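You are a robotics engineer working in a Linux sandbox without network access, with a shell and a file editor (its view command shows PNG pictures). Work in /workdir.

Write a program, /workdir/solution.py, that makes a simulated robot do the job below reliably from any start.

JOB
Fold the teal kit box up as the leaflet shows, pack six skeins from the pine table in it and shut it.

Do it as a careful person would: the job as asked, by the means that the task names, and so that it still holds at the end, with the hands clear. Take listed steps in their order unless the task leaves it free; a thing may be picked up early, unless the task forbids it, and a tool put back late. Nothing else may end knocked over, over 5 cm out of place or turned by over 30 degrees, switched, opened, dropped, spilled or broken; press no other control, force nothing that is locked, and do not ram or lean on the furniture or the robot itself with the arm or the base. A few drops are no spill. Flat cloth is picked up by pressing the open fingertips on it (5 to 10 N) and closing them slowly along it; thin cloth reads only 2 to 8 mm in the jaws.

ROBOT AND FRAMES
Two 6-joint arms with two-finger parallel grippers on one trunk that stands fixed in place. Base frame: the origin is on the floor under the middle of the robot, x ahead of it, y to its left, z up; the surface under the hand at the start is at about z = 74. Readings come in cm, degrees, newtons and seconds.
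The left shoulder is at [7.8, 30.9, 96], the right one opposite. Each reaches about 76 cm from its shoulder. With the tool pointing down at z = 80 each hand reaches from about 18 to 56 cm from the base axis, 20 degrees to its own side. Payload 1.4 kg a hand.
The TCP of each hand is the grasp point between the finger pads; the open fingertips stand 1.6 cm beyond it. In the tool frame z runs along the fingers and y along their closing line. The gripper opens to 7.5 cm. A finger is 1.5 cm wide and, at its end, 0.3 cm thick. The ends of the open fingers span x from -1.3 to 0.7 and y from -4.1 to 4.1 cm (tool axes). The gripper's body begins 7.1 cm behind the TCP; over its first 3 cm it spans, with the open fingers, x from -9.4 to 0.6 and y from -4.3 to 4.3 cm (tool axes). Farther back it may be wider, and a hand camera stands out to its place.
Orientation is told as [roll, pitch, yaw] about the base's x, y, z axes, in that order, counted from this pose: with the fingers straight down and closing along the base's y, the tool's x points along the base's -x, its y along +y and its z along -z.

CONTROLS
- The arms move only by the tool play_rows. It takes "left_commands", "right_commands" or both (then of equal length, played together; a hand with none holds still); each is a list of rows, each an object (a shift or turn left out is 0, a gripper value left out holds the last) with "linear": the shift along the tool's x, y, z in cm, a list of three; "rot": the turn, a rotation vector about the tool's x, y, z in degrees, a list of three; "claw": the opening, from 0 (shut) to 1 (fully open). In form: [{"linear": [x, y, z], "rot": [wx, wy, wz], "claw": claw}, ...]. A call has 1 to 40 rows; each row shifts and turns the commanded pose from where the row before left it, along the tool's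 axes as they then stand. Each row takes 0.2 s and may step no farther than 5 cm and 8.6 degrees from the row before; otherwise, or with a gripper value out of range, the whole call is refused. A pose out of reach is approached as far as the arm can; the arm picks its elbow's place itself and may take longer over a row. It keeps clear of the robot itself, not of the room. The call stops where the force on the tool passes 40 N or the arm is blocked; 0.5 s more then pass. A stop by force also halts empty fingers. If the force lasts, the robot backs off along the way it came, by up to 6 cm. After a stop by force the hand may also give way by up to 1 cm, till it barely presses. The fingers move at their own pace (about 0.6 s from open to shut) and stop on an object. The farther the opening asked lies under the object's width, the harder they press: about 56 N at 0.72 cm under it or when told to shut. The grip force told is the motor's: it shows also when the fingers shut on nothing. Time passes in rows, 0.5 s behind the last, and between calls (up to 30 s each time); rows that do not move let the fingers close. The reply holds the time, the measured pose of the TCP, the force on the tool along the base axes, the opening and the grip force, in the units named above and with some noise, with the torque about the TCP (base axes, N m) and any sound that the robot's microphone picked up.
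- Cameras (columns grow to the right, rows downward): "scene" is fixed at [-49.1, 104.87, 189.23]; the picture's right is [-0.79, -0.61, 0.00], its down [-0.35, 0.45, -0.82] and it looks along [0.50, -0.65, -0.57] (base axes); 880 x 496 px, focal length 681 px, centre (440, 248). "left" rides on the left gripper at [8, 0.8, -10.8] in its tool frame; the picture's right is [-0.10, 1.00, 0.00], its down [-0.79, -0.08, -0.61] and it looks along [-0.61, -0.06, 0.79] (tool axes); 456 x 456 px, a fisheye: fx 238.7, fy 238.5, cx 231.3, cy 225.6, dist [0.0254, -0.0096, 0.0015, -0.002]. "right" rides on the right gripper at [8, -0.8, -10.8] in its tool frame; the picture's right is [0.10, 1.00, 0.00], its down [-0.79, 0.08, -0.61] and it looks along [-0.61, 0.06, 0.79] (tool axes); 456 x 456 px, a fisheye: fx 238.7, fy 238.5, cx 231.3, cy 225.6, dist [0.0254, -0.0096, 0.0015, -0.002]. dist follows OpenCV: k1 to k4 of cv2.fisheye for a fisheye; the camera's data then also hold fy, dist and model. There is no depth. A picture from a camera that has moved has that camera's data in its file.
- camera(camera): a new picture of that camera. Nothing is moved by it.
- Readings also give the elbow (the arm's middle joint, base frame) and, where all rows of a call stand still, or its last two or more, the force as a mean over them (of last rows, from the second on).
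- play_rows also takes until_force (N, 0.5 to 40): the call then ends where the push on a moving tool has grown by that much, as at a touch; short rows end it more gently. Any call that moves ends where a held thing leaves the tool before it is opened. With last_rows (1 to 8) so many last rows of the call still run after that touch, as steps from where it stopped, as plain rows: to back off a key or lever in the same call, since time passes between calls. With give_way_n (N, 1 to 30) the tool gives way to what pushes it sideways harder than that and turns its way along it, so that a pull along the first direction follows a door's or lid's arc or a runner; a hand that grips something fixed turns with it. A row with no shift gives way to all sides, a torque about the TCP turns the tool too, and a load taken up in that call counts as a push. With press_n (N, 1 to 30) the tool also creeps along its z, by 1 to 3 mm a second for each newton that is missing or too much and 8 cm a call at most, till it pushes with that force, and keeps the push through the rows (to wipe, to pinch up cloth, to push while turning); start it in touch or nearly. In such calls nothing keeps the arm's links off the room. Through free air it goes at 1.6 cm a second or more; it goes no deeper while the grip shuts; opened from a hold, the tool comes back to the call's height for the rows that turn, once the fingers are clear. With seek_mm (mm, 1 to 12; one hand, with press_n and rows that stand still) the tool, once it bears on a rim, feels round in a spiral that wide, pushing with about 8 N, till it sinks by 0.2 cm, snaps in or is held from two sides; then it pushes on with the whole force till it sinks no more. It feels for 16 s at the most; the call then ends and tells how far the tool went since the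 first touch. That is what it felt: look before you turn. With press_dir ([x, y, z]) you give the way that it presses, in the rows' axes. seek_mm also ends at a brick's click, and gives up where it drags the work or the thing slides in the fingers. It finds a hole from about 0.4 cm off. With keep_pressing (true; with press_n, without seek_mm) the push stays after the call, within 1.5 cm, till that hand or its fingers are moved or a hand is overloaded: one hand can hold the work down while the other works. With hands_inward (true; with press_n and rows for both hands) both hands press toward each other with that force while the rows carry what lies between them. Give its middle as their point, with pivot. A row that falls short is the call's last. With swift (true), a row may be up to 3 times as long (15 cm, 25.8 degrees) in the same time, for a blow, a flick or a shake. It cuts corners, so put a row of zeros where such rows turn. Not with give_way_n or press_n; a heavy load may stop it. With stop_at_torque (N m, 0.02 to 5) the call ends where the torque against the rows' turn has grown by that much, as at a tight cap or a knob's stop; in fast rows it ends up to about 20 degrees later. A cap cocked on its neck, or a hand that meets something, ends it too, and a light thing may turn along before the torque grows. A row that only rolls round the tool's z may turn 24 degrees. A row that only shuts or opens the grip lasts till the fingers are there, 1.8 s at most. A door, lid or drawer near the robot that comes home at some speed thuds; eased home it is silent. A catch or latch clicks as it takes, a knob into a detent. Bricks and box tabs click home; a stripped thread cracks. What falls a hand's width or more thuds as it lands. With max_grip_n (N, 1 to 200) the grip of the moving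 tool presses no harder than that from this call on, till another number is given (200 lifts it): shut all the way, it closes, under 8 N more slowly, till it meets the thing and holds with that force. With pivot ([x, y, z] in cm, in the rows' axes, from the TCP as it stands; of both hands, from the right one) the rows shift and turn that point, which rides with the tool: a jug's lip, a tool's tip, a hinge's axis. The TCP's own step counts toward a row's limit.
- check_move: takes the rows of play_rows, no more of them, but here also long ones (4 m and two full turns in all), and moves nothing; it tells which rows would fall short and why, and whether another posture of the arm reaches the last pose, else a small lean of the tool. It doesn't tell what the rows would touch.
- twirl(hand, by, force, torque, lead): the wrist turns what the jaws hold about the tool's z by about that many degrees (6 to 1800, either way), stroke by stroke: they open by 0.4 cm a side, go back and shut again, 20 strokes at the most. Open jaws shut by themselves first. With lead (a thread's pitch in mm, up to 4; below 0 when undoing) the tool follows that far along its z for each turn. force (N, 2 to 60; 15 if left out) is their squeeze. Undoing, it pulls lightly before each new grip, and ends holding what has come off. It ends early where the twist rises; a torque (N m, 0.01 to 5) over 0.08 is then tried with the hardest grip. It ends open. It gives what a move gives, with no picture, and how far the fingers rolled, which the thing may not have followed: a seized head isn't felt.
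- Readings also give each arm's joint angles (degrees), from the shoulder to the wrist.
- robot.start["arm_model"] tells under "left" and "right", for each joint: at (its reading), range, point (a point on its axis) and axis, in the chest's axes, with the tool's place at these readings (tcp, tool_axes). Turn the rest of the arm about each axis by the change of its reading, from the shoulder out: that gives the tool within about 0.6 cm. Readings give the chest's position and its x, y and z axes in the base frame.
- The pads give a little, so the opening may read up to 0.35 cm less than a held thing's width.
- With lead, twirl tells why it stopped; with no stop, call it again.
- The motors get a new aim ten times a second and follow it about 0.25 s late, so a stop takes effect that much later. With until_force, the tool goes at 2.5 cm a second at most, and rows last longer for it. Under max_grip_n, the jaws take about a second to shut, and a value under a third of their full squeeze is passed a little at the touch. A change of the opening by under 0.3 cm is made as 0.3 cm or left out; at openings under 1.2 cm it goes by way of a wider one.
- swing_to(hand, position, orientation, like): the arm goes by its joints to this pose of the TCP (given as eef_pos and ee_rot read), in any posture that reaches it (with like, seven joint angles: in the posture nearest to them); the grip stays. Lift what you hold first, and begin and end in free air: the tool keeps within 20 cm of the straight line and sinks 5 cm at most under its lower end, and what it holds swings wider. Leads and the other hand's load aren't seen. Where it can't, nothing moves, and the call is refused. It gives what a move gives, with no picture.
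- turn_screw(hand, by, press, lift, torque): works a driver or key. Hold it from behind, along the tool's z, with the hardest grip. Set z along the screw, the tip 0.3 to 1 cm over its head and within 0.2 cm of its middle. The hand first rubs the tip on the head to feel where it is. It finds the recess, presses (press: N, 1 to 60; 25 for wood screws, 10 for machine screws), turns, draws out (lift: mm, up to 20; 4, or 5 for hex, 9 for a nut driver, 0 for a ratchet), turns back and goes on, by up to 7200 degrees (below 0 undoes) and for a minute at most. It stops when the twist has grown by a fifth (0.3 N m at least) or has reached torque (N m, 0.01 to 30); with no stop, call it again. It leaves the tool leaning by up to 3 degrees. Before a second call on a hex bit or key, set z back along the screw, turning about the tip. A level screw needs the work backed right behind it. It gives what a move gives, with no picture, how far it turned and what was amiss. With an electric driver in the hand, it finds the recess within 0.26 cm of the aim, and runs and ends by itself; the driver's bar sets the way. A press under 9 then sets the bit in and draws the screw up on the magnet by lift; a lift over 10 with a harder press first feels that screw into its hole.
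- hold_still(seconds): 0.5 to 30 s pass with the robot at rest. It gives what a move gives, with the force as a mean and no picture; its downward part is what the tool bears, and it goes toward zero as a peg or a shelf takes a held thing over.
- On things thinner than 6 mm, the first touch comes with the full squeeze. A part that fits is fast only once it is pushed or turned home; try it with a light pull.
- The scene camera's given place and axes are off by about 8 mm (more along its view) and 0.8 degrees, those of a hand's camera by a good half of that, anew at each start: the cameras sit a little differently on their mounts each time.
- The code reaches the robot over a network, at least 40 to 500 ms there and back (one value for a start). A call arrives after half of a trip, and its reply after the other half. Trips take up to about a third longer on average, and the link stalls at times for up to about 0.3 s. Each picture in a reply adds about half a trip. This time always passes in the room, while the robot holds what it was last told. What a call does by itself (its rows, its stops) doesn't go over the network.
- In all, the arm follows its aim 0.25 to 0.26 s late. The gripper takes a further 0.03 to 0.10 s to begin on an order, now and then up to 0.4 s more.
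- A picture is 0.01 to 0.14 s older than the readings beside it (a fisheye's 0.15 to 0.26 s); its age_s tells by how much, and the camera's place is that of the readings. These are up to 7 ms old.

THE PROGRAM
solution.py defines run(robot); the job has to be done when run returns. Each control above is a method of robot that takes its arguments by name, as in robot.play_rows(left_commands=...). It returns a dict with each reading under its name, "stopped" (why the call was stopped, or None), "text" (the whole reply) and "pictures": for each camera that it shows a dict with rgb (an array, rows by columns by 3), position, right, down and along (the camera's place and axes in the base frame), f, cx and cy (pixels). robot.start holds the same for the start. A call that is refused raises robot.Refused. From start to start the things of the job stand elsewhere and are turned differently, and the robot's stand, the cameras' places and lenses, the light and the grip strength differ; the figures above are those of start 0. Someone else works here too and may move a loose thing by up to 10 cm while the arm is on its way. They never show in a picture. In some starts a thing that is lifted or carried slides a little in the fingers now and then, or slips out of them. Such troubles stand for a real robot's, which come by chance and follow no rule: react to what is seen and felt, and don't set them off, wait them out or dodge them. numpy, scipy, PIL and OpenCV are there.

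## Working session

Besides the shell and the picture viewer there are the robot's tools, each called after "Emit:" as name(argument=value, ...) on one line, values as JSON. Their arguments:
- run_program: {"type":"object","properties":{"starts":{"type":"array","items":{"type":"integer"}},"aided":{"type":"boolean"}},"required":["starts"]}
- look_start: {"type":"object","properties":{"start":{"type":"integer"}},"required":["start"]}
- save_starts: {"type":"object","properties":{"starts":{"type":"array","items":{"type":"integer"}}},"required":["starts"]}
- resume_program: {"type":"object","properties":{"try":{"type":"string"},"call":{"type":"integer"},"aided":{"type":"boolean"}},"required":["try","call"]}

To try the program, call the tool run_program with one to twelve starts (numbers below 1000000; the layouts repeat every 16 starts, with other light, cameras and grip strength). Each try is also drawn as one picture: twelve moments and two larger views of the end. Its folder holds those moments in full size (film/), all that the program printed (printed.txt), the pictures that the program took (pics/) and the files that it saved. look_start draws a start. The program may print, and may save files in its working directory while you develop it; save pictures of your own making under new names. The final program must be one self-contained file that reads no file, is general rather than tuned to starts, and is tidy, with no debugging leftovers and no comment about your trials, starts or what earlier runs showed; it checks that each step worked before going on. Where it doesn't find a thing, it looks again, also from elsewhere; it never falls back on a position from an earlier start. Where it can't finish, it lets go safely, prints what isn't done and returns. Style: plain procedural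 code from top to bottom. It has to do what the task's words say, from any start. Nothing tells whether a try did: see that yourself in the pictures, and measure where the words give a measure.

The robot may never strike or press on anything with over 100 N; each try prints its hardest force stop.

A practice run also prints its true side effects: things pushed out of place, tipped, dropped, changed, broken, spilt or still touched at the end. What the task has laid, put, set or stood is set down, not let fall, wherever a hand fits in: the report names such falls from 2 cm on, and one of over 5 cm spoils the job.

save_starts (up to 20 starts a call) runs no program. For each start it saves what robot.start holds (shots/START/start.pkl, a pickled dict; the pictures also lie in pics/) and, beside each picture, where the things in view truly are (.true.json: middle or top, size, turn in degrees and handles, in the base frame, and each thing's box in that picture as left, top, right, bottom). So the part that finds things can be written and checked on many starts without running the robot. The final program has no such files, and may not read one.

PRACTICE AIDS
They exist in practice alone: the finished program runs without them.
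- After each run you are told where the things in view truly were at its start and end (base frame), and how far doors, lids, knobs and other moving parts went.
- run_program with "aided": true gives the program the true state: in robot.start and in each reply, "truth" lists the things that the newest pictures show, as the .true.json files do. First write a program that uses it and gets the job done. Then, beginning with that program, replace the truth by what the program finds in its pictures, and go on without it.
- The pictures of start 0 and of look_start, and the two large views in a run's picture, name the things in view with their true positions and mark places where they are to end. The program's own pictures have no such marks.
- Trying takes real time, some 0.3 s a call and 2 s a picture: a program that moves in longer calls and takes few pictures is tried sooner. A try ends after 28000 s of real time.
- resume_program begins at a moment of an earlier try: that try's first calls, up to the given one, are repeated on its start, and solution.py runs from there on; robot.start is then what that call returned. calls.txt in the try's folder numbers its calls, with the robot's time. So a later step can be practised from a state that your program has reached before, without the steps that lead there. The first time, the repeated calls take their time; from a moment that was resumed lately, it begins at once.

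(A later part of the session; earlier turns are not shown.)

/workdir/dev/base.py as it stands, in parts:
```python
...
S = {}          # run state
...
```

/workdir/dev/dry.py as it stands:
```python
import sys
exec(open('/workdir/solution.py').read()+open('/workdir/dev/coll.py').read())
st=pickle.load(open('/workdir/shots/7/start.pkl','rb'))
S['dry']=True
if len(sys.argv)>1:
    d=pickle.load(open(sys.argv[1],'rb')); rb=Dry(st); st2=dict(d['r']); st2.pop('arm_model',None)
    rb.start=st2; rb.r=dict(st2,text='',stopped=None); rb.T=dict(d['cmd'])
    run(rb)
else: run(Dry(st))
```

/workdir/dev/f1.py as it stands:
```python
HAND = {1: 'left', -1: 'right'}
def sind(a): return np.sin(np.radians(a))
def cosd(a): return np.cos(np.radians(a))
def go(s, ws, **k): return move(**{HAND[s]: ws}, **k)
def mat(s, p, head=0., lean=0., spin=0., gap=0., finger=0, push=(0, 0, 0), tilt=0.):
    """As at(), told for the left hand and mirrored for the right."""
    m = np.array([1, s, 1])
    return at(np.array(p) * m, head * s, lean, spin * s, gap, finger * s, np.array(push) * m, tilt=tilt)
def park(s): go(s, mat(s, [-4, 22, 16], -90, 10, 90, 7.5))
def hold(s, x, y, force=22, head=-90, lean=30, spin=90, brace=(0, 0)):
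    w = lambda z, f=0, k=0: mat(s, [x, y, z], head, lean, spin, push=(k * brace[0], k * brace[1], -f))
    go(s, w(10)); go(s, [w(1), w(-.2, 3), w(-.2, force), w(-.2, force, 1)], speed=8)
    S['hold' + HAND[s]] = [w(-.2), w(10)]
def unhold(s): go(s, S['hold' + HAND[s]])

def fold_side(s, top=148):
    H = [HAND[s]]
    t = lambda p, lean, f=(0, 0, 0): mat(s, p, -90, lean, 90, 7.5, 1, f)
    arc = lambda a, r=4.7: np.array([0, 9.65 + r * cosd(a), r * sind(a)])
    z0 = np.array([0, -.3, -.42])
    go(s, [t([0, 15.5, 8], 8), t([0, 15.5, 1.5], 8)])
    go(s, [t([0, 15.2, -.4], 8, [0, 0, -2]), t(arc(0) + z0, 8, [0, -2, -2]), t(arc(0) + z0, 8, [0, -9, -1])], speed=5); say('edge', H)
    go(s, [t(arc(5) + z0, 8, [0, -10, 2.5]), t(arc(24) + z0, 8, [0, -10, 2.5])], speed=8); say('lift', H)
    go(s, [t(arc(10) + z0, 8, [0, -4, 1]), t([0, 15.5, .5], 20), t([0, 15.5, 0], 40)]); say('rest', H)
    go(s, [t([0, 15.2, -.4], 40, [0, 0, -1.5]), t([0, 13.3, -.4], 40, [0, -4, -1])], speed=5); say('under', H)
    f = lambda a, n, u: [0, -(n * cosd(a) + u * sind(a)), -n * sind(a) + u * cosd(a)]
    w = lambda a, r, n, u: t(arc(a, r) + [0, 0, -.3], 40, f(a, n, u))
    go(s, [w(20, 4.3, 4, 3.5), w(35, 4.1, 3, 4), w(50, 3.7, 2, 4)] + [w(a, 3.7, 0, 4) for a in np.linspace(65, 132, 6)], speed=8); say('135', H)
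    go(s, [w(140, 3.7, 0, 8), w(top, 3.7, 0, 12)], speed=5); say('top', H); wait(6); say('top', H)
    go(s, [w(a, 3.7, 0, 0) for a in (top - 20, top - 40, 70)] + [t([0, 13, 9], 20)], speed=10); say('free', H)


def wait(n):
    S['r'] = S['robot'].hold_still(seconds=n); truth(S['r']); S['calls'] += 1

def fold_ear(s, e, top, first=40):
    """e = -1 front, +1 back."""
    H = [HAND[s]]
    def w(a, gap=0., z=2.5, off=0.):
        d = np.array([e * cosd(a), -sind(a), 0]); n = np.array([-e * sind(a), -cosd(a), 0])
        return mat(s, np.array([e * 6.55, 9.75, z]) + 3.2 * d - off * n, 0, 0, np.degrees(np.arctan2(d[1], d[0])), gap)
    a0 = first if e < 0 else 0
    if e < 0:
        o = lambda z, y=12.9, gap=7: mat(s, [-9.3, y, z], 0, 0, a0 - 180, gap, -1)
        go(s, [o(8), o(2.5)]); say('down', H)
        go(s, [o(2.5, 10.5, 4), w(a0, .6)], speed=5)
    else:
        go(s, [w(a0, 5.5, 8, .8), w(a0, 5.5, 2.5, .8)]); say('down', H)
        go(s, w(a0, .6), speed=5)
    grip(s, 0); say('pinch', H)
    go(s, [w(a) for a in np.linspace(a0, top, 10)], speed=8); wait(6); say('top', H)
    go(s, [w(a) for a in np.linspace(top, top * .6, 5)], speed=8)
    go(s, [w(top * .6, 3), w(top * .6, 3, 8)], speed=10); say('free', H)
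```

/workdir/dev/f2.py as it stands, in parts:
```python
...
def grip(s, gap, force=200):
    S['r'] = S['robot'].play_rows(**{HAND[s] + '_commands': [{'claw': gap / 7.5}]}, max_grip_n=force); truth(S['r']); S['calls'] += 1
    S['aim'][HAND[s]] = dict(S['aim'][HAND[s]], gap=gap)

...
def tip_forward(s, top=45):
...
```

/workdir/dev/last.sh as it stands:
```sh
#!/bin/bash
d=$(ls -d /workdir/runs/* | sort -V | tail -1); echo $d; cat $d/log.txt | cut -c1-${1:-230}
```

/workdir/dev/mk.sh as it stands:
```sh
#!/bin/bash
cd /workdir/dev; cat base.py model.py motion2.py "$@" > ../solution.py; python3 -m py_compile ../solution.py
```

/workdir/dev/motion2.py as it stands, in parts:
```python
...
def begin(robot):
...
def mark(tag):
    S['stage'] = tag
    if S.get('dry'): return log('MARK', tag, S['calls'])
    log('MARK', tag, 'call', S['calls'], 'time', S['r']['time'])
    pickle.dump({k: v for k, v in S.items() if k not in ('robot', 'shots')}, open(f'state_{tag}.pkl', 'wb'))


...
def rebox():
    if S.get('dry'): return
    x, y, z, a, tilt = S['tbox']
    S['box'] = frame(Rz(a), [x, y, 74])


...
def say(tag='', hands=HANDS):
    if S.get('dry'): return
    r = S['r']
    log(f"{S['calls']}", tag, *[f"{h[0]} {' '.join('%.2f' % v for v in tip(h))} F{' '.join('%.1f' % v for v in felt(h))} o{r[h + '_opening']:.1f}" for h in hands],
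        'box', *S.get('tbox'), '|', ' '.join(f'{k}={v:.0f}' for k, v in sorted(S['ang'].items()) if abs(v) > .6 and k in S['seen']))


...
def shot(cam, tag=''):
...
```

```bash
cd /workdir; dev/last.sh 200
```

```text
/workdir/runs/031_start7
resumed /workdir/runs/028_start7/state_sides.pkl
28 down l -9.24 12.98 2.41 F-0.1 -0.2 0.7 o7.2 box 38.9 2.9 74.1 2.0 0 | fearL=-10 sideL=85 sideR=85
30 pinch l -8.68 8.09 2.56 F-0.8 -0.8 -0.0 o0.2 box 38.7 2.9 74.2 2.0 0 | fearL=40 sideL=90 sideR=85
32 top l -4.86 8.57 2.40 F1.2 -0.5 0.3 o0.2 box 38.8 3.0 74.1 2.0 0 | bearL=-10 fearL=148 sideL=91 sideR=85
34 free l -6.51 6.69 8.21 F-0.1 -0.4 -0.9 o3.0 box 38.8 3.0 74.1 2.0 0 | fearL=87 sideL=85 sideR=85
39 down r -9.39 -13.01 2.49 F0.2 -0.0 -0.9 o7.2 box 38.8 3.0 74.1 2.0 0 | bearL=-10 fearL=87 fearR=-11 sideL=85 sideR=85
41 pinch r -8.46 -7.89 2.62 F-0.6 0.7 -1.4 o0.2 box 38.7 3.1 74.1 1.0 0 | bearL=-10 fearL=87 fearR=39 sideL=85 sideR=91
43 top r -5.31 -8.54 2.57 F1.2 1.1 -1.7 o0.2 box 38.8 3.0 74.2 1.0 1 | back=1 bearL=-10 fearL=87 fearR=143 sideL=85 sideR=91
45 free r -6.43 -6.60 8.04 F-0.2 0.3 -0.3 o3.0 box 39.0 2.9 74.1 2.0 0 | bearL=-10 fearL=87 fearR=84 sideL=85 sideR=86
MARK ears call 48 time 125.3
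50 pinch l 0.91 9.79 1.80 F-0.0 0.4 0.6 o0.2 box 39.0 2.9 74.1 2.0 0 | bearL=-10 fearL=87 fearR=84 sideL=90
51 15.0 l 0.01 9.83 3.61 F0.2 0.3 -5.1 o0.2 box 38.2 3.0 75.8 2.0 13 | back=-1 bearL=-10 fearL=87 fearR=84 front=14 sideL=89
52 30.0 l -1.27 9.80 5.47 F0.6 0.2 -6.7 o0.2 box 37.6 3.0 77.4 2.0 28 | back=-1 bearL=-10 bearR=-11 fearL=86 front=28 sideL=90
53 45.0 l -2.93 9.78 6.96 F1.1 0.4 -6.2 o0.2 box 36.5 3.0 78.9 2.0 43 | back=-1 bearL=-10 bearR=-11 fearL=86 front=43 sideL=89 sideR=85
54 top l -2.93 9.78 6.95 F1.0 0.4 -6.1 o0.2 box 36.5 3.0 78.9 2.0 43 | back=-1 bearL=-10 bearR=-11 fearL=86 front=43 sideL=89 sideR=85
57 back l 0.87 9.98 1.92 F0.0 0.1 0.8 o0.2 box 38.7 3.0 74.2 1.0 0 | bearL=-10 fearL=86 front=22 sideL=89
59 free l 1.03 10.03 7.87 F-0.2 -0.2 -0.3 o4.0 box 38.7 3.0 74.2 1.0 0 | bearL=-10 fearL=86 front=22 sideL=85
MARK tipped call 60 time 144.3
64 edge r -16.60 -5.12 2.24 F3.9 0.1 0.8 o3.0 box 38.7 3.0 74.1 1.0 0 | bearL=-10 fearL=86 fearR=83 front=15 sideL=85
65 35 r -15.71 -5.10 4.30 F4.5 0.4 -1.8 o3.0 box 38.7 3.0 74.1 1.0 0 | bearL=-10 fearL=86 fearR=83 front=27 inner=1 rim=1 sideL=85
66 50 r -14.47 -5.12 5.98 F4.5 0.3 -0.2 o3.0 box 38.7 3.0 74.1 1.0 0 | bearL=-10 fearL=86 fearR=83 front=35 inner=4 rim=5 sideL=85
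67 65 r -12.36 -5.18 7.73 F4.2 0.3 -2.2 o3.0 box 38.7 3.0 74.1 1.0 0 | bearL=-10 fearL=86 fearR=83 front=48 inner=8 rim=9 sideL=85
69 pinch r -9.74 -5.06 8.03 F2.2 0.6 -1.7 o0.2 box 38.7 3.0 74.1 1.0 0 | bearL=-10 fearL=86 fearR=84 front=53 inner=19 rim=17 sideL=85
70  r -10.32 -5.19 3.70 F-0.1 0.2 -2.0 o0.2 box 38.7 3.0 74.1 1.0 0 | bearL=-10 fearR=84 front=10 inner=102 rim=17 sideL=85 sideR=85
71  r -10.30 -5.18 3.68 F-0.1 0.2 -2.1 o0.2 box 38.7 3.0 74.1 1.0 0 | bearL=-10 fearR=84 front=10 inner=103 rim=16 sideL=85 sideR=84
73  r -9.89 -5.08 6.39 F0.9 -0.1 1.6 o0.2 box 38.7 3.0 74.1 1.0 0 | bearL=-10 fearR=84 front=36 inner=70 rim=10 sideL=85 sideR=84
75 free r -9.96 -4.87 11.06 F0.1 -0.0 -0.5 o3.0 box 38.7 3.0 74.1 1.0 0 | bearL=-10 fearL=86 fearR=84 front=25 inner=59 rim=7 sideL=85
MARK creased call 76 time 171.3
78  r -7.24 -5.12 6.23 F4.0 0.3 -2.3 o3.6 box 38.7 3.0 74.1 1.0 0 | bearL=-10 fearR=84 front=47 inner=92 rim=14 sideL=85 sideR=84
79 up r -9.77 -5.26 4.68 F13.0 2.3 -15.7 o3.6 box 38.7 3.0 74.1 1.0 0 | bearL=-10 fearR=84 front=52 inner=89 rim=14 sideL=85 sideR=84
80 flat r -9.66 -5.23 4.63 F5.1 0.7 -10.7 o3.6 box 38.7 3.0 74.1 1.0 0 | bearL=-10 fearR=88 front=53 inner=101 rim=16 sideL=85 sideR=85
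81 flat r -9.29 -5.18 4.94 F1.9 0.6 -11.2 o3.5 box 38.7 3.0 74.1 1.0 0 | bearL=-10 fearR=91 front=57 inner=106 rim=16 sideL=90 sideR=90
MARK half call 83 time 179.4
84 down r -8.95 -5.18 4.79 F3.0 1.6 -16.9 o3.2 box 38.7 3.0 74.1 1.0 0 | bearL=-10 fearR=92 front=57 inner=106 rim=16 sideL=90 sideR=90
85 down r -8.59 -5.14 4.71 F3.2 2.3 -19.8 o2.8 box 38.7 3.0 74.1 1.0 0 | bearL=-10 fearR=94 front=57 inner=106 rim=16 sideL=90 sideR=90
87 down r -8.20 -5.10 4.64 F3.5 3.0 -22.7 o2.5 box 38.7 3.0 74.1 1.0 0 | bearL=-10 fearR=95 front=58 inner=106 rim=16 sideL=90 sideR=90
90 shut r -6.62 -4.82 4.69 F2.8 3.0 -18.5 o0.0 box 38.7 3.0 74.1 1.0 0 | bearL=-10 fearR=91 front=55 inner=107 rim=16 sideL=90 sideR=90
MARK shut call 91 time 188.4
93 open r -5.52 -4.99 4.65 F5.1 2.4 -17.4 o3.1 box 38.7 3.0 74.1 1.0 0 | bearL=-10 fearR=101 front=58 inner=107 rim=15 sideL=90 sideR=90
94 free r -5.17 -4.74 11.92 F0.3 -0.5 0.6 o3.1 box 38.7 3.0 74.1 1.0 0 | bearL=-10 fearL=87 fearR=84 inner=63 rim=7 sideL=85
MARK rolled call 95 time 192.8
```

```bash
cd /workdir/dev; cat > f3.py <<'EOF'

def raise_front(s, y=3, top=130, low=20):
    H = [HAND[s]]
    a0 = S['ang'].get('front', 21)
    t = lambda x, z, f=(0, 0), lean=0, gap=3: mat(s, [x, y, z], 0, lean, -90, gap, -1, [f[0], 0, f[1]], np.interp(z, [2, 6], [0, -10]))
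    e = lambda a, n, u, r=9.85: t(-6.9 - r * cosd(a), r * sind(a) - 1.7, (n, u))
    go(s, [t(-17.4, 6), t(-17.4, 9.85 * sind(a0) - 1.7)])
    go(s, [e(a0, 0, 0), e(a0 + 2, 3, 2)], speed=5); say('edge', H)
    for a, n, u in ((35, 3, 3), (50, 3, 2), (65, 3, 1), (80, 3, 0), (92, 3, 0)):
        go(s, [e(a - 7, n, u), e(a, n, u)], speed=8); say(a, H)
    def w(front, way, gap=0., f=(0, 0), r=3.0):
        return mat(s, [-6.9 - 5.4 * cosd(front) - r * cosd(way), y, .13 + 5.4 * sind(front) + r * sind(way)], 0, 90 - way, -90, gap, 0, [f[0], 0, f[1]], -10)
    go(s, w(88, 90, .8, (2.5, 0)), speed=5); grip(s, 0); say('pinch', H); wait(4)
    go(s, [w(70, 100), w(50, 112, 0, (0, -2)), w(35, 123, 0, (-1, -3)), w(low, top, 0, (-1, -4))], speed=8); say('', H); wait(5); say('', H); shot(HAND[-s])
    go(s, [w(35, top), w(60, 125, 0, (2, 0)), w(50, 118)], speed=8); say('', H)
    grip(s, 3); go(s, [w(50, 112, 3, r=5.5), mat(s, [-10, y, 11], 0, 0, -90, 3, tilt=-10)]); say('free', H); shot(HAND[-s])

def roll_front(s, y=3):
    H = [HAND[s]]
    t = lambda x, z, f=(0, 0), gap=4.5, lean=0, finger=1: mat(s, [x, y, z], 0, lean, -90, gap, finger, [f[0], 0, f[1]], -10)
    go(s, [t(-13, 11, gap=0), t(-13, 6, gap=0)])
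    go(s, [t(-11.8, 6.2, gap=0), t(-9.6, 6.9, (1.5, -.5), 0, 12), t(-7.7, 6.9, (1.5, -1), 2.5, 25), t(-6.5, 6.8, (1.5, -1), 4.6, 35)], speed=6); say('', H)
    go(s, t(-7.3, 3.8, (3, -.5), 4.4, 35, -1), speed=6); say('up', H)
    go(s, t(-7.3, 4.0, (1, -2), 4., 18, -1), speed=6); say('flat', H)
    go(s, t(-7.3, 4.0, (0, -5), 3.7, 0, -1), speed=6); say('flat', H)
    shot(H[0], 'flat'); shot(HAND[-s], 'flat'); mark('half')
    go(s, t(-7.3, 3.0, (0, -5), 3.3, 0, -1), speed=6); say('down', H)
    go(s, t(-7.25, 2.0, (0, -3), 3.0, 0, -1), speed=6); say('down', H); shot(H[0], 'down')
    go(s, t(-7.25, 1.3, (0, -2), 2.5, 0, -1), speed=6); say('down', H)
    go(s, [t(-7.1, 1.3, (0, 0), .7, 0, -1)], speed=3); grip(s, 0); wait(2); say('shut', H); shot(H[0], 'shut'); mark('shut')
    go(s, t(-5.0, 1.3, (0, 0), 3.1), speed=3); wait(1); say('open', H)
    go(s, t(-5.0, 12, (0, 0), 3.1)); say('free', H); shot(H[0], 'free')
EOF
cat > e8.py <<'EOF'

def run(robot):
    begin(robot)
    hold(1, 5, 4.4, 22, -130, 28, 98)
    raise_front(-1, 5); rebox(); mark('creased')
    roll_front(-1, 5); mark('rolled')
EOF
./mk.sh f1.py f2.py f3.py e8.py; python3 dry.py ../runs/031_start7/state_tipped.pkl
```

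```text
resumed /workdir/runs/031_start7/state_tipped.pkl
TIGHT 63 platr 3.4 body
TIGHT 64 platr 4.1 body
TIGHT 73 hands 3.1 body/j5
MARK creased 79
TIGHT 81 platr 3.4 j5
TIGHT 82 platr 4.0 j5
MARK half 86
MARK shut 94
MARK rolled 98
```

Emit:
resume_program(try="031_start7", call=60, aided=true)

```text
start 7: the program ran to its end; ended at 203 s after 38 calls; force stops 0; side effects: kit box is still touched; picture: runs/032_start7/film.png
truly, at the start (base frame, cm): teal kit box middle [38.8, 3.0, 74.1], turned -88.0 degrees; skein middle [23.3, -20.6, 75.3], turned -82.0 degrees; teal kit box inside top [39.0, 3.0, 74.3], turned -88.0 degrees; skein middle [47.6, 26.2, 75.3], turned -132.0 degrees; skein middle [30.4, 23.2, 75.3], turned -168.0 degrees; skein middle [47.4, -24.0, 75.3], turned 50.0 degrees; skein middle [39.3, 24.1, 75.3], turned -139.0 degrees; skein middle [30.8, -19.7, 75.3], turned -31.0 degrees; teal kit box right front ear middle [29.7, -9.3, 74.1], turned to -0.0 degrees (shut 90.0, open 0.0); teal kit box right side middle [39.2, -9.0, 74.1], turned to 0.0 degrees (shut 90.0, open 0.0); teal kit box left side middle [38.5, 15.0, 74.1], turned to 0.0 degrees (shut 90.0, open 0.0); teal kit box left front ear middle [29.0, 14.7, 74.1], turned to -0.0 degrees (shut 90.0, open 0.0); teal kit box front wall middle [29.5, 2.7, 74.1], turned to -0.0 degrees (shut 90.0, open 0.0); teal kit box wall top middle [26.8, 2.7, 74.1], turned to -0.0 degrees (shut 90.0, open 0.0); teal kit box inner wall middle [24.2, 2.6, 74.1], turned to -0.0 degrees (shut 90.0, open 0.0); teal kit box right back ear middle [48.4, -8.7, 74.1], turned to 0.0 degrees (shut 90.0, open 0.0)
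truly, at the end (base frame, cm): teal kit box middle [38.6, 2.8, 74.2], turned -89.0 degrees; skein middle [23.3, -20.6, 75.3], turned -82.0 degrees; teal kit box inside top [38.7, 2.8, 74.3], turned -89.0 degrees; skein middle [47.6, 26.2, 75.3], turned -132.0 degrees; skein middle [30.4, 23.2, 75.3], turned -168.0 degrees; skein middle [47.4, -24.0, 75.3], turned 50.0 degrees; skein middle [39.3, 24.2, 75.3], turned -137.0 degrees; skein middle [30.8, -19.7, 75.3], turned -31.0 degrees; teal kit box left back ear middle [47.6, 13.2, 76.5], turned to -10.2 degrees (shut 90.0, open 0.0); teal kit box back wall middle [47.8, 2.9, 74.2], turned to -0.1 degrees (shut 90.0, open 0.0); teal kit box left side middle [38.4, 12.6, 76.5], turned to 85.2 degrees (shut 90.0, open 0.0); teal kit box inner wall middle [30.6, 2.7, 79.7], turned to 72.6 degrees (shut 90.0, open 0.0); teal kit box right front ear middle [31.8, -4.2, 76.7], turned to 83.9 degrees (shut 90.0, open 0.0); teal kit box wall top middle [28.7, 2.7, 78.2], turned to 25.7 degrees (shut 90.0, open 0.0); teal kit box left front ear middle [31.8, 9.7, 76.7], turned to 87.0 degrees (shut 90.0, open 0.0); teal kit box front wall middle [30.2, 2.7, 76.0], turned to 52.1 degrees (shut 90.0, open 0.0)
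truly, parts that move: teal kit box right front ear turns from 90 (shut) to 0 (open) degrees: -0 at the start, -10.8 to 142.7 on the way, 83.9 at the end; teal kit box right side turns from 90 (shut) to 0 (open) degrees: 0 at the start, 0 to 93.3 on the way, 87.5 at the end; teal kit box left side turns from 90 (shut) to 0 (open) degrees: 0 at the start, 0 to 90.6 on the way, 85.2 at the end; teal kit box left front ear turns from 90 (shut) to 0 (open) degrees: -0 at the start, -10.3 to 147.8 on the way, 87 at the end; teal kit box front wall turns from 90 (shut) to 0 (open) degrees: -0 at the start, -0 to 90.7 on the way, 52.1 at the end; teal kit box wall top turns from 90 (shut) to 0 (open) degrees: -0 at the start, -0.2 to 54.8 on the way, 25.7 at the end; teal kit box inner wall turns from 90 (shut) to 0 (open) degrees: -0 at the start, -1 to 125.8 on the way, 72.6 at the end; teal kit box right back ear turns from 90 (shut) to 0 (open) degrees: 0 at the start, -10.8 to 0 on the way, -10.8 at the end
```

```bash
cd /workdir; dev/last.sh 200
```

```text
/workdir/runs/032_start7
resumed /workdir/runs/031_start7/state_tipped.pkl
64 edge r -16.54 -5.03 2.38 F3.8 -0.0 1.1 o3.0 box 38.7 3.0 74.1 1.0 0 | bearL=-10 fearL=86 fearR=83 front=16 sideL=85
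65 35 r -15.58 -5.00 4.51 F4.3 0.4 -1.5 o3.0 box 38.7 3.0 74.1 1.0 0 | bearL=-10 fearL=86 fearR=83 front=28 inner=1 rim=2 sideL=85
66 50 r -14.14 -5.01 6.27 F4.8 0.5 -1.8 o3.0 box 38.7 3.0 74.1 1.0 0 | bearL=-10 fearL=86 fearR=83 front=37 inner=5 rim=6 sideL=85
67 65 r -11.38 -4.93 7.78 F4.1 0.3 -2.9 o3.0 box 38.7 3.0 74.1 1.0 0 | bearL=-10 fearL=86 fearR=84 front=53 inner=9 rim=10 sideL=85
68 80 r -8.05 -4.82 8.29 F2.4 -0.1 -0.7 o3.0 box 38.7 3.0 74.1 1.0 0 | bearL=-10 fearR=87 front=75 inner=7 rim=8 sideL=85 sideR=84
69 92 r -5.86 -4.85 8.39 F2.3 -0.0 -0.7 o3.0 box 38.7 3.0 74.2 1.0 0 | bearL=-10 fearR=91 front=91 inner=6 rim=8 sideL=85 sideR=84
71 pinch r -6.62 -4.86 8.55 F1.7 -0.1 0.9 o0.2 box 38.8 3.0 74.1 1.0 0 | bearL=-10 fearR=90 front=89 inner=-1 rim=2 sideL=85 sideR=83
73  r -10.02 -5.03 4.27 F-1.2 -0.1 -4.5 o0.2 box 38.8 3.0 74.1 1.0 0 | bearL=-10 fearR=84 front=21 inner=95 rim=13 sideL=85 sideR=83
74  r -10.06 -4.98 4.26 F-1.1 -0.1 -4.4 o0.2 box 38.8 3.0 74.1 1.0 0 | bearL=-10 fearR=84 front=21 inner=97 rim=12 sideL=85 sideR=83
76  r -8.82 -4.87 6.95 F-0.5 0.0 -2.2 o0.2 box 38.8 3.0 74.1 1.0 0 | bearL=-10 fearR=84 front=52 inner=62 rim=4 sideL=85 sideR=83
78 free r -9.88 -4.91 10.95 F0.2 0.3 -1.0 o3.0 box 38.8 3.0 74.1 1.0 0 | bearL=-10 fearL=87 fearR=84 front=46 inner=55 rim=3 sideL=85
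MARK creased call 79 time 178.3
81  r -6.25 -5.11 6.95 F1.0 0.5 -0.8 o4.6 box 38.8 3.0 74.1 1.0 0 | bearL=-10 fearR=87 front=74 inner=71 rim=6 sideL=85 sideR=82
82 up r -6.99 -5.08 4.16 F4.4 1.0 -3.9 o4.3 box 38.8 3.0 74.1 1.0 0 | bearL=-10 fearR=92 front=91 inner=69 rim=6 sideL=85 sideR=82
83 flat r -7.05 -4.95 4.22 F1.4 0.5 -4.2 o4.0 box 38.8 3.0 74.1 1.0 0 | bearL=-10 fearR=91 front=91 inner=84 rim=8 sideL=85 sideR=82
84 flat r -7.27 -5.02 3.83 F-0.4 -0.2 -3.0 o3.7 box 38.8 3.0 74.1 1.0 0 | bearL=-10 fearR=91 front=91 inner=105 rim=11 sideL=85 sideR=82
MARK half call 86 time 187.4
87 down r -7.20 -4.81 3.31 F-0.1 0.3 -6.9 o3.3 box 38.8 3.0 74.1 1.0 0 | bearL=-10 fearR=91 front=91 inner=111 rim=13 sideL=84 sideR=83
88 down r -7.20 -4.82 3.17 F0.7 1.1 -10.1 o3.0 box 38.8 3.0 74.1 1.0 0 | bearL=-10 fearR=90 front=90 inner=116 rim=13 sideL=84 sideR=84
STOPPED stopped in row 1 (right hand): the held thing left the tool; the commanded pose is now the measured one
90 down r -5.83 -5.01 3.18 F0.0 0.0 0.0 o2.6 box 38.7 2.8 74.2 2.0 0 | bearL=-10 fearR=90 front=90 inner=120 rim=17 sideL=85 sideR=85
93 shut r -7.02 -4.91 2.87 F1.4 1.4 -9.4 o0.8 box 38.8 2.8 74.2 1.0 0 | bearL=-10 fearR=90 front=91 inner=123 rim=55 sideL=88 sideR=88
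MARK shut call 94 time 197.2
96 open r -4.47 -4.86 1.55 F-0.3 0.1 -0.6 o3.1 box 38.7 2.9 74.1 1.0 0 | bearL=-10 fearR=89 front=88 inner=111 rim=40 sideL=88 sideR=88
97 free r -4.71 -4.86 12.05 F0.2 0.0 0.2 o3.2 box 38.6 2.8 74.2 1.0 0 | bearL=-10 fearL=87 fearR=84 front=52 inner=73 rim=26 sideL=85
MARK rolled call 98 time 202.4
```

```bash
cd /workdir/dev
cat > e8.py <<'EOF'

def run(robot):
    begin(robot)
    s = -1; H = ['right']; y = 5
    t = lambda x, z, f=(0, 0), gap=0., lean=0, finger=0: mat(s, [x, y, z], 0, lean, -90, gap, finger, [f[0], 0, f[1]], -10)
    go(s, t(-6.6, 2.8), speed=3)
    for g in (14, 22):
        grip(s, 0, g); say(('grip', g, S['r']['right_gripper_force']), H)
        go(s, [t(-6.6, 2.5, (0, -10)), t(-6.6, 2, (0, -25))], speed=3); say('push', H); wait(3); say('push', H)
        go(s, t(-6.6, 2), speed=3); say('eased', H)
    grip(s, 0, 14)
    unhold(1)
    p = lambda z, f=0: mat(1, [-6.4, 5, z], -90, 30, 90, 0, 0, (0, 0, -f))
    go(1, [mat(1, [0, 10, 12], -90, 30, 90), p(7)]); say('over')
    for f in (5, 15, 25):
        go(1, p(5.2, f), speed=3); wait(2); say(f)
    shot('left'); shot('right')
    go(1, p(8)); say('off')
    go(s, t(-6.6, 2, gap=3), speed=3); wait(1); say('open', H); shot('right')
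EOF
./mk.sh f1.py f2.py f3.py e8.py; python3 dry.py ../runs/032_start7/state_shut.pkl
```

```text
resumed /workdir/runs/032_start7/state_shut.pkl
TIGHT 106 hands 2.7 finger/finger
TIGHT 107 hands 2.6 finger/finger
TIGHT 109 hands 2.6 finger/finger
TIGHT 111 hands 2.6 finger/finger
TIGHT 115 hands 2.6 finger/finger
TIGHT 116 hands 2.6 finger/finger
```

Emit:
resume_program(try="032_start7", call=94, aided=true)

```text
start 7: the program ran to its end; ended at 237 s after 24 calls; force stops 0; side effects: kit box front is still touched; kit box inner is still touched; picture: runs/033_start7/film.png
truly, at the start (base frame, cm): teal kit box middle [38.8, 3.0, 74.1], turned -88.0 degrees; skein middle [23.3, -20.6, 75.3], turned -82.0 degrees; teal kit box inside top [39.0, 3.0, 74.3], turned -88.0 degrees; skein middle [47.6, 26.2, 75.3], turned -132.0 degrees; skein middle [30.4, 23.2, 75.3], turned -168.0 degrees; skein middle [47.4, -24.0, 75.3], turned 50.0 degrees; skein middle [39.3, 24.1, 75.3], turned -139.0 degrees; skein middle [30.8, -19.7, 75.3], turned -31.0 degrees; teal kit box right front ear middle [29.7, -9.3, 74.1], turned to -0.0 degrees (shut 90.0, open 0.0); teal kit box right side middle [39.2, -9.0, 74.1], turned to 0.0 degrees (shut 90.0, open 0.0); teal kit box left side middle [38.5, 15.0, 74.1], turned to 0.0 degrees (shut 90.0, open 0.0); teal kit box left front ear middle [29.0, 14.7, 74.1], turned to -0.0 degrees (shut 90.0, open 0.0); teal kit box front wall middle [29.5, 2.7, 74.1], turned to -0.0 degrees (shut 90.0, open 0.0); teal kit box wall top middle [26.8, 2.7, 74.1], turned to -0.0 degrees (shut 90.0, open 0.0); teal kit box inner wall middle [24.2, 2.6, 74.1], turned to -0.0 degrees (shut 90.0, open 0.0); teal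 kit box right back ear middle [48.4, -8.7, 74.1], turned to 0.0 degrees (shut 90.0, open 0.0)
truly, at the end (base frame, cm): teal kit box middle [37.9, 2.7, 74.2], turned -90.0 degrees; skein middle [23.3, -20.6, 75.3], turned -82.0 degrees; teal kit box inside top [38.0, 2.7, 74.3], turned -90.0 degrees; skein middle [47.6, 26.2, 75.3], turned -132.0 degrees; skein middle [30.4, 23.2, 75.3], turned -168.0 degrees; skein middle [47.4, -24.0, 75.3], turned 50.0 degrees; skein middle [39.3, 24.2, 75.3], turned -137.0 degrees; skein middle [30.8, -19.7, 75.3], turned -31.0 degrees; teal kit box right front ear middle [31.3, -4.2, 76.6], turned to 89.4 degrees (shut 90.0, open 0.0); teal kit box inner wall middle [32.4, 2.7, 77.3], turned to 103.8 degrees (shut 90.0, open 0.0); teal kit box front wall middle [30.9, 2.7, 76.5], turned to 87.9 degrees (shut 90.0, open 0.0); teal kit box wall top middle [31.1, 2.7, 79.1], turned to 48.6 degrees (shut 90.0, open 0.0); teal kit box right side middle [37.9, -7.0, 76.5], turned to 87.9 degrees (shut 90.0, open 0.0); teal kit box left side middle [37.8, 12.4, 76.5], turned to 87.9 degrees (shut 90.0, open 0.0); teal kit box right back ear middle [47.1, -7.5, 76.5], turned to -10.8 degrees (shut 90.0, open 0.0); teal kit box left back ear middle [47.0, 12.9, 76.5], turned to -10.3 degrees (shut 90.0, open 0.0)
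truly, parts that move: teal kit box right front ear turns from 90 (shut) to 0 (open) degrees: -0 at the start, -0 to 91.7 on the way, 89.4 at the end; teal kit box right side turns from 90 (shut) to 0 (open) degrees: 0 at the start, 0 to 88.1 on the way, 87.9 at the end; teal kit box left side turns from 90 (shut) to 0 (open) degrees: 0 at the start, 0 to 88.1 on the way, 87.9 at the end; teal kit box left front ear turns from 90 (shut) to 0 (open) degrees: -0 at the start, -0 to 90 on the way, 89.4 at the end; teal kit box front wall turns from 90 (shut) to 0 (open) degrees: -0 at the start, -0 to 90.7 on the way, 87.9 at the end; teal kit box wall top turns from 90 (shut) to 0 (open) degrees: -0 at the start, -0.2 to 62.6 on the way, 48.6 at the end; teal kit box inner wall turns from 90 (shut) to 0 (open) degrees: -0 at the start, -1 to 125.8 on the way, 103.8 at the end; teal kit box right back ear turns from 90 (shut) to 0 (open) degrees: 0 at the start, -10.8 to 0 on the way, -10.8 at the end
```

```bash
cd /workdir; dev/last.sh 220
```

```text
/workdir/runs/033_start7
resumed /workdir/runs/032_start7/state_shut.pkl
96 ('grip', 14, 17.2) r -6.59 -4.99 3.07 F0.0 0.1 -0.1 o0.9 box 38.7 2.8 74.2 1.0 0 | bearL=-10 fearR=90 front=91 inner=122 rim=56 sideL=88 sideR=88
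97 push r -7.01 -5.00 1.15 F0.3 -0.5 -22.0 o0.9 box 38.7 2.8 74.1 1.0 0 | bearL=-10 fearR=90 front=90 inner=120 rim=60 sideL=88 sideR=88
98 push r -7.03 -5.01 0.91 F0.0 -0.7 -20.3 o0.9 box 38.7 2.8 74.1 1.0 0 | bearL=-10 fearR=90 front=90 inner=119 rim=61 sideL=88 sideR=88
99 eased r -6.83 -4.90 1.21 F-0.3 -0.7 3.1 o0.9 box 38.7 2.8 74.2 1.0 0 | bearL=-10 fearR=90 front=90 inner=119 rim=61 sideL=88 sideR=88
100 ('grip', 22, 19.7) r -6.78 -4.98 1.19 F-0.4 -0.8 3.8 o0.9 box 38.7 2.8 74.2 1.0 0 | bearL=-10 fearR=90 front=90 inner=119 rim=61 sideL=88 sideR=88
101 push r -7.02 -4.97 0.91 F0.1 -0.8 -20.4 o0.9 box 38.7 2.8 74.1 1.0 0 | bearL=-10 fearR=90 front=90 inner=119 rim=61 sideL=88 sideR=88
102 push r -7.03 -5.00 0.91 F0.1 -0.7 -20.6 o0.9 box 38.7 2.8 74.1 1.0 0 | bearL=-10 fearR=90 front=90 inner=119 rim=61 sideL=88 sideR=88
103 eased r -6.73 -4.96 1.24 F-0.3 -0.7 3.2 o0.9 box 38.7 2.8 74.2 1.0 0 | bearL=-10 fearR=90 front=90 inner=119 rim=61 sideL=88 sideR=88
106 over l -6.07 5.08 5.69 F-1.9 4.3 6.9 o0.0 r -6.77 -4.94 1.23 F-0.3 -0.7 3.2 o0.9 box 38.7 2.8 74.2 1.0 0 | bearL=-10 fearL=90 fearR=90 front=90 inner=119 rim=60 sideL=88 sideR=88
108 5 l -6.12 5.33 4.91 F-1.0 -1.3 -6.7 o0.0 r -6.79 -4.99 1.21 F-0.3 -0.7 3.3 o0.9 box 38.7 2.8 74.2 1.0 0 | bearL=-10 fearL=90 fearR=90 front=90 inner=119 rim=61 sideL=88 sideR=88
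110 15 l -6.16 5.39 4.78 F-0.9 -1.3 -16.1 o0.0 r -6.78 -4.99 1.20 F-0.3 -0.7 3.4 o0.9 box 38.7 2.8 74.1 1.0 0 | bearL=-10 fearL=90 fearR=90 front=90 inner=119 rim=61 sideL=88 sideR=88
112 25 l -6.56 5.64 4.20 F-1.1 -0.7 -25.0 o0.0 r -6.78 -4.98 1.20 F-0.3 -0.8 3.6 o0.9 box 38.7 2.8 74.1 1.0 0 | bearL=-10 fearL=90 fearR=90 front=90 inner=117 rim=62 sideL=88 sideR=88
115 off l -6.07 5.32 6.54 F-1.7 2.7 5.4 o0.0 r -6.81 -4.98 1.21 F-0.2 -0.7 3.5 o0.9 box 38.7 2.8 74.2 1.0 0 | bearL=-10 bearR=-11 fearL=90 fearR=90 front=90 inner=117 rim=63 sideL=88 sideR=88
117 open r -6.74 -5.01 1.25 F-0.3 -0.6 3.1 o3.0 box 37.9 2.7 74.2 0.0 0 | bearL=-10 bearR=-11 fearL=89 fearR=89 front=88 inner=104 rim=49 sideL=88 sideR=88
```

```bash
cd /workdir/dev
python3 - <<'EOF'
s=open('f1.py').read()
s=s.replace("def fold_side(s, top=148)","def fold_side(s, top=160)")
s=s.replace("go(s, [w(140, 3.7, 0, 8), w(top, 3.7, 0, 12)], speed=5)","go(s, [w(140, 3.7, 0, 8), w(148, 3.7, 0, 11), w(top, 3.7, 0, 11)], speed=5)")
s=s.replace("o = lambda z, y=12.9, gap=7: mat(s, [-9.3, y, z], 0, 0, a0 - 180, gap, -1)","o = lambda z, x=-10.3, y=14, gap=7.5: mat(s, [x, y, z], 0, 0, a0 - 180, gap, -1)")
s=s.replace("go(s, [o(2.5, 10.5, 4), w(a0, .6)], speed=5)","go(s, [o(2.5, -9.8, 10.8, 4), w(a0, .6)], speed=5)")
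open('f1.py','w').write(s)
EOF
cat > e7.py <<'EOF'

def run(robot):
    begin(robot)
    hold(1, 0, 4); fold_side(-1); unhold(1); park(1)
    hold(-1, 0, 3); fold_side(1); shot('left'); unhold(-1); rebox(); mark('sides')
    hold(-1, 4.5, 4, 15); fold_ear(1, -1, 149); unhold(-1); park(-1)
    hold(1, 4.5, 4, 15); fold_ear(-1, -1, 152); shot('right'); unhold(1); park(-1); rebox(); mark('ears')
    tip_forward(1); rebox(); mark('tipped')
EOF
./mk.sh f1.py f2.py f3.py e7.py; python3 dry.py
```

```text
MARK sides 26
TIGHT 48 hands 3.4 cam/j5
MARK ears 49
TIGHT 54 platl 4.0 cam
TIGHT 58 platl 4.0 cam
MARK tipped 61
```

Emit:
run_program(starts=[7], aided=true)

```text
start 7: the program ran to its end; ended at 145 s after 61 calls; force stops 0; side effects: none; picture: runs/034_start7/film.png
truly, at the start (base frame, cm): teal kit box middle [38.8, 3.0, 74.1], turned -88.0 degrees; skein middle [23.3, -20.6, 75.3], turned -82.0 degrees; teal kit box inside top [39.0, 3.0, 74.3], turned -88.0 degrees; skein middle [47.6, 26.2, 75.3], turned -132.0 degrees; skein middle [30.4, 23.2, 75.3], turned -168.0 degrees; skein middle [47.4, -24.0, 75.3], turned 50.0 degrees; skein middle [39.3, 24.1, 75.3], turned -139.0 degrees; skein middle [30.8, -19.7, 75.3], turned -31.0 degrees; teal kit box right front ear middle [29.7, -9.3, 74.1], turned to -0.0 degrees (shut 90.0, open 0.0); teal kit box right side middle [39.2, -9.0, 74.1], turned to 0.0 degrees (shut 90.0, open 0.0); teal kit box left side middle [38.5, 15.0, 74.1], turned to 0.0 degrees (shut 90.0, open 0.0); teal kit box left front ear middle [29.0, 14.7, 74.1], turned to -0.0 degrees (shut 90.0, open 0.0); teal kit box front wall middle [29.5, 2.7, 74.1], turned to -0.0 degrees (shut 90.0, open 0.0);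 teal kit box wall top middle [26.8, 2.7, 74.1], turned to -0.0 degrees (shut 90.0, open 0.0); teal kit box inner wall middle [24.2, 2.6, 74.1], turned to -0.0 degrees (shut 90.0, open 0.0); teal kit box right back ear middle [48.4, -8.7, 74.1], turned to 0.0 degrees (shut 90.0, open 0.0)
truly, at the end (base frame, cm): teal kit box middle [38.8, 2.8, 74.2], turned -89.0 degrees; skein middle [23.3, -20.6, 75.3], turned -82.0 degrees; teal kit box inside top [39.0, 2.8, 74.3], turned -89.0 degrees; skein middle [47.6, 26.2, 75.3], turned -132.0 degrees; skein middle [30.4, 23.2, 75.3], turned -168.0 degrees; skein middle [47.4, -24.0, 75.3], turned 50.0 degrees; skein middle [39.2, 24.3, 75.3], turned -138.0 degrees; skein middle [30.8, -19.7, 75.3], turned -31.0 degrees; teal kit box left side middle [38.6, 12.5, 76.5], turned to 88.3 degrees (shut 90.0, open 0.0); teal kit box left back ear middle [47.6, 13.6, 76.5], turned to -21.2 degrees (shut 90.0, open 0.0); teal kit box left front ear middle [31.9, 9.5, 76.6], turned to 86.7 degrees (shut 90.0, open 0.0); teal kit box back wall middle [48.1, 3.0, 74.2], turned to -0.1 degrees (shut 90.0, open 0.0); teal kit box front wall middle [29.7, 2.6, 75.0], turned to 22.2 degrees (shut 90.0, open 0.0); teal kit box wall top middle [27.2, 2.6, 76.1], turned to 0.3 degrees (shut 90.0, open 0.0); teal kit box left lid wing middle [56.9, 14.1, 74.2], turned to 0.0 degrees (shut 90.0, open 0.0); teal kit box inner wall middle [24.8, 2.5, 77.1], turned to 0.0 degrees (shut 90.0, open 0.0)
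truly, parts that move: teal kit box right front ear turns from 90 (shut) to 0 (open) degrees: -0 at the start, -46.8 to 148.2 on the way, 87 at the end; teal kit box right side turns from 90 (shut) to 0 (open) degrees: 0 at the start, 0 to 151.6 on the way, 88.2 at the end; teal kit box left side turns from 90 (shut) to 0 (open) degrees: 0 at the start, 0 to 151.7 on the way, 88.3 at the end; teal kit box left front ear turns from 90 (shut) to 0 (open) degrees: -0 at the start, -46.9 to 148.7 on the way, 86.7 at the end; teal kit box front wall turns from 90 (shut) to 0 (open) degrees: -0 at the start, -0 to 43.7 on the way, 22.2 at the end; teal kit box wall top turns from 90 (shut) to 0 (open) degrees: -0 at the start, -0 to 0.3 on the way, 0.3 at the end; teal kit box inner wall turns from 90 (shut) to 0 (open) degrees: -0 at the start, -0 to -0 on the way, 0 at the end; teal kit box right back ear turns from 90 (shut) to 0 (open) degrees: 0 at the start, -46.7 to 0 on the way, -21.1 at the end
```

```bash
cd /workdir; dev/last.sh 200
```

```text
/workdir/runs/034_start7
4 edge r 0.04 -13.97 -0.38 F-0.0 8.9 -2.4 o7.5 box 38.8 3.0 74.1 2.0 0 | 
5 lift r 0.15 -13.65 1.32 F-0.2 10.0 2.5 o7.5 box 38.8 3.0 74.1 2.0 0 | sideR=20
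6 rest r 0.18 -15.47 0.12 F0.2 0.3 -0.3 o7.5 box 38.8 3.0 74.1 2.0 0 | sideR=6
7 under r 0.01 -13.71 -0.34 F-0.2 5.6 -2.9 o7.5 box 38.8 3.0 74.1 2.0 0 | sideR=9
8 135 r 0.13 -7.10 2.33 F-0.4 2.3 -1.7 o7.5 box 38.8 3.0 74.1 2.0 0 | sideR=134
9 top r 0.09 -6.74 1.72 F0.9 7.8 -15.1 o7.5 box 38.8 3.0 74.1 2.0 0 | bearR=-16 fearR=-16 sideR=143
10 top r 0.09 -6.45 1.32 F0.7 6.3 -13.3 o7.5 box 38.8 3.0 74.1 2.0 0 | bearR=-47 fearR=-47 sideR=152
11 free r 0.10 -12.97 8.65 F-0.2 -0.4 1.6 o7.5 box 38.8 3.0 74.1 2.0 0 | bearR=-21 sideR=88
17 edge l 0.00 13.87 -0.36 F0.1 -8.8 -2.1 o7.5 box 38.8 3.0 74.1 2.0 0 | bearR=-21 fearR=-21 sideR=88
18 lift l 0.06 13.44 1.72 F-0.1 -9.5 3.0 o7.5 box 38.8 3.0 74.1 2.0 0 | bearR=-21 fearR=-21 sideL=24 sideR=88
19 rest l -0.29 15.58 -0.06 F0.3 0.1 0.7 o7.5 box 38.8 3.0 74.1 2.0 0 | bearR=-21 fearR=-21 sideL=5 sideR=88
20 under l -0.15 13.57 -0.19 F-0.1 -6.0 -4.5 o7.5 box 38.8 3.0 74.1 2.0 0 | bearR=-21 fearR=-21 sideL=11 sideR=88
21 135 l -0.08 7.18 2.43 F0.5 -3.2 -2.1 o7.5 box 38.8 3.0 74.1 2.0 0 | bearR=-21 fearR=-21 sideL=134 sideR=88
22 top l -0.12 6.82 1.81 F0.7 -8.0 -14.9 o7.4 box 38.8 3.0 74.1 2.0 0 | bearL=-15 bearR=-21 fearL=-15 fearR=-21 sideL=143 sideR=88
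23 top l -0.12 6.55 1.44 F0.5 -6.3 -12.8 o7.5 box 38.8 2.9 74.1 2.0 0 | bearL=-47 bearR=-21 fearL=-47 fearR=-21 sideL=152 sideR=88
24 free l -0.14 13.04 8.94 F-0.0 0.4 1.3 o7.5 box 38.8 2.9 74.1 2.0 0 | bearR=-21 fearL=-21 fearR=-21 sideL=88 sideR=88
MARK sides call 26 time 58.5
29 down l -10.32 14.13 2.58 F0.2 -0.1 -0.6 o7.5 box 38.8 3.0 74.1 2.0 0 | bearR=-21 fearL=-21 sideL=88 sideR=88
31 pinch l -8.92 7.61 2.58 F0.3 -0.0 -1.1 o0.2 box 38.8 3.0 74.1 2.0 0 | bearR=-21 fearL=40 sideL=91 sideR=88
33 top l -4.03 8.21 2.44 F0.4 -0.2 -0.7 o0.2 box 38.8 3.0 74.1 2.0 0 | bearL=-21 bearR=-21 fearL=149 sideL=91 sideR=88
35 free l -6.57 6.66 7.91 F-0.1 -0.3 1.4 o3.0 box 38.8 3.0 74.1 2.0 0 | bearR=-21 fearL=88 sideL=88 sideR=88
40 down r -10.38 -14.12 2.49 F0.1 0.0 -0.3 o7.5 box 38.8 3.0 74.1 2.0 0 | bearL=-21 fearL=88 fearR=-21 sideL=88 sideR=88
42 pinch r -8.55 -7.95 2.66 F-0.7 0.7 0.1 o0.2 box 38.7 3.0 74.1 1.0 0 | bearL=-21 fearL=87 fearR=40 sideL=88 sideR=90
44 top r -4.85 -8.75 2.45 F0.9 1.0 -0.8 o0.2 box 38.9 2.9 74.2 2.0 0 | bearL=-21 fearL=87 fearR=148 sideL=88 sideR=91
46 free r -6.42 -6.80 8.02 F-0.5 0.5 0.3 o3.0 box 39.0 2.8 74.1 2.0 0 | bearL=-21 fearL=87 fearR=87 sideL=88 sideR=88
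MARK ears call 49 time 125.4
51 pinch l 0.63 9.98 1.92 F0.4 0.0 0.9 o0.2 box 38.9 3.0 74.2 2.0 0 | bearL=-21 fearL=87 fearR=87 sideL=90
52 15.0 l -0.05 9.93 3.71 F0.3 0.0 -5.3 o0.2 box 38.5 3.1 75.8 2.0 14 | back=-1 bearL=-21 fearL=87 fearR=87 front=14 sideL=90
53 30.0 l -1.22 9.93 5.47 F0.6 0.1 -7.5 o0.2 box 37.8 3.0 77.4 2.0 29 | back=-1 bearL=-21 bearR=-21 fearL=87 front=28 sideL=89
54 45.0 l -2.93 9.81 6.93 F1.3 -0.1 -7.3 o0.2 box 36.7 3.0 78.9 2.0 44 | back=-1 bearL=-21 bearR=-21 fearL=87 front=44 sideL=90 sideR=88
55 top l -2.93 9.81 6.93 F1.3 -0.1 -7.3 o0.2 box 36.7 3.0 78.9 2.0 44 | back=-1 bearL=-21 bearR=-21 fearL=87 front=44 sideL=90 sideR=88
58 back l 0.71 9.88 1.97 F0.7 0.3 2.1 o0.2 box 38.8 2.8 74.2 1.0 0 | bearL=-21 fearL=87 front=22 sideL=90
60 free l 0.83 9.96 7.94 F0.7 0.1 2.2 o4.0 box 38.8 2.8 74.2 1.0 0 | bearL=-21 fearL=87 front=22 sideL=88
MARK tipped call 61 time 144.4
```

```bash
cd /workdir/dev; python3 - <<'EOF'
s=open('f1.py').read()
s=s.replace("go(s, [w(140, 3.7, 0, 8), w(148, 3.7, 0, 11), w(top, 3.7, 0, 11)], speed=5); say('top', H); wait(6); say('top', H)","go(s, [w(140, 3.7, 0, 8), w(148, 3.7, 0, 14), w(top, 3.7, 0, 18)], speed=5); say('top', H); wait(4); say('top', H); wait(6); say('top', H)")
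open('f1.py','w').write(s)
EOF
cat > f4.py <<'EOF'

def lift_front(s, y=3):
    H = [HAND[s]]
    a0 = S['ang'].get('front', 21)
    t = lambda x, z, f=(0, 0), lean=0, gap=3: mat(s, [x, y, z], 0, lean, -90, gap, -1, [f[0], 0, f[1]], np.interp(z, [2, 6], [0, -10]))
    e = lambda a, n, u, r=9.85: t(-6.9 - r * cosd(a), r * sind(a) - 1.7, (n, u))
    go(s, [t(-17.4, 6), t(-17.4, 9.85 * sind(a0) - 1.7)])
    go(s, [e(a0, 0, 0), e(a0 + 2, 3, 2)], speed=5); say('edge', H)
    for a, n, u in ((35, 3, 3), (50, 3, 2), (65, 3, 1), (80, 3, 0), (92, 3, 0)):
        go(s, [e(a - 7, n, u), e(a, n, u)], speed=8); say(a, H)
    wait(4)
    go(s, [e(70, 0, 0), t(-14.3, 7)]); say('free', H)

def roll_virgin(s, y=3):
    H = [HAND[s]]
    t = lambda x, z, f=(0, 0), gap=4.5, lean=0, finger=1: mat(s, [x, y, z], 0, lean, -90, gap, finger, [f[0], 0, f[1]], -10)
    w = lambda a, n, u, gap=0., r=3.9: t(-6.9 + r * sind(a) - .3 * cosd(a), 4.83 + r * cosd(a) + .1 * sind(a), (n * cosd(a) - u * sind(a), -n * sind(a) - u * cosd(a)), gap)
    go(s, [t(-14, 6.3, gap=0)])
    go(s, [t(-12.4, 6.6, gap=0), t(-10, 8.1, (1.5, 0), 0), w(0, 2.5, 0)], speed=8); say('up', H)
    for a, n, u, g in ((20, 6, 2, 0), (45, 6, 2, 2), (70, 6, 1, 4.3), (90, 6, 0, 4.6)):
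        go(s, w(a, n, u, g), speed=6); say(a, H)
    shot(H[0], 'flat'); mark('half')
    go(s, t(-7.3, 3.6, (0, -6), 4.1, 0, -1), speed=6); say('down', H)
    go(s, t(-7.3, 2.6, (0, -6), 3.8, 0, -1), speed=6); say('down', H)
    go(s, t(-7.25, 1.6, (0, -4), 3.4, 0, -1), speed=6); say('down', H); shot(H[0], 'down')
    go(s, t(-7.25, 1.3, (0, -2), 2.5, 0, -1), speed=6); say('down', H)
    go(s, [t(-7.1, 1.3, (0, 0), 1.2, 0, -1)], speed=3); say('down', H); grip(s, 0); wait(2); say('shut', H); shot(H[0], 'shut'); mark('shut')
    go(s, t(-5.0, 1.3, (0, 0), 3.1), speed=3); wait(1); say('open', H)
    go(s, t(-5.0, 12, (0, 0), 3.1)); say('free', H); shot(H[0], 'free')
EOF
cat >> e7.py <<'EOF'
    hold(1, 4, 4.4, 30, -130, 28, 98)
    lift_front(-1, 4); mark('front')
    roll_virgin(-1, 4); mark('rolled')
EOF
./mk.sh f1.py f2.py f3.py f4.py e7.py; python3 dry.py
```

```text
MARK sides 28
TIGHT 50 hands 3.4 cam/j5
MARK ears 51
TIGHT 56 platl 4.0 cam
TIGHT 60 platl 4.0 cam
MARK tipped 63
TIGHT 66 platr 3.5 body
TIGHT 67 platr 4.1 body
MARK front 74
MARK half 81
MARK shut 90
MARK rolled 94
```

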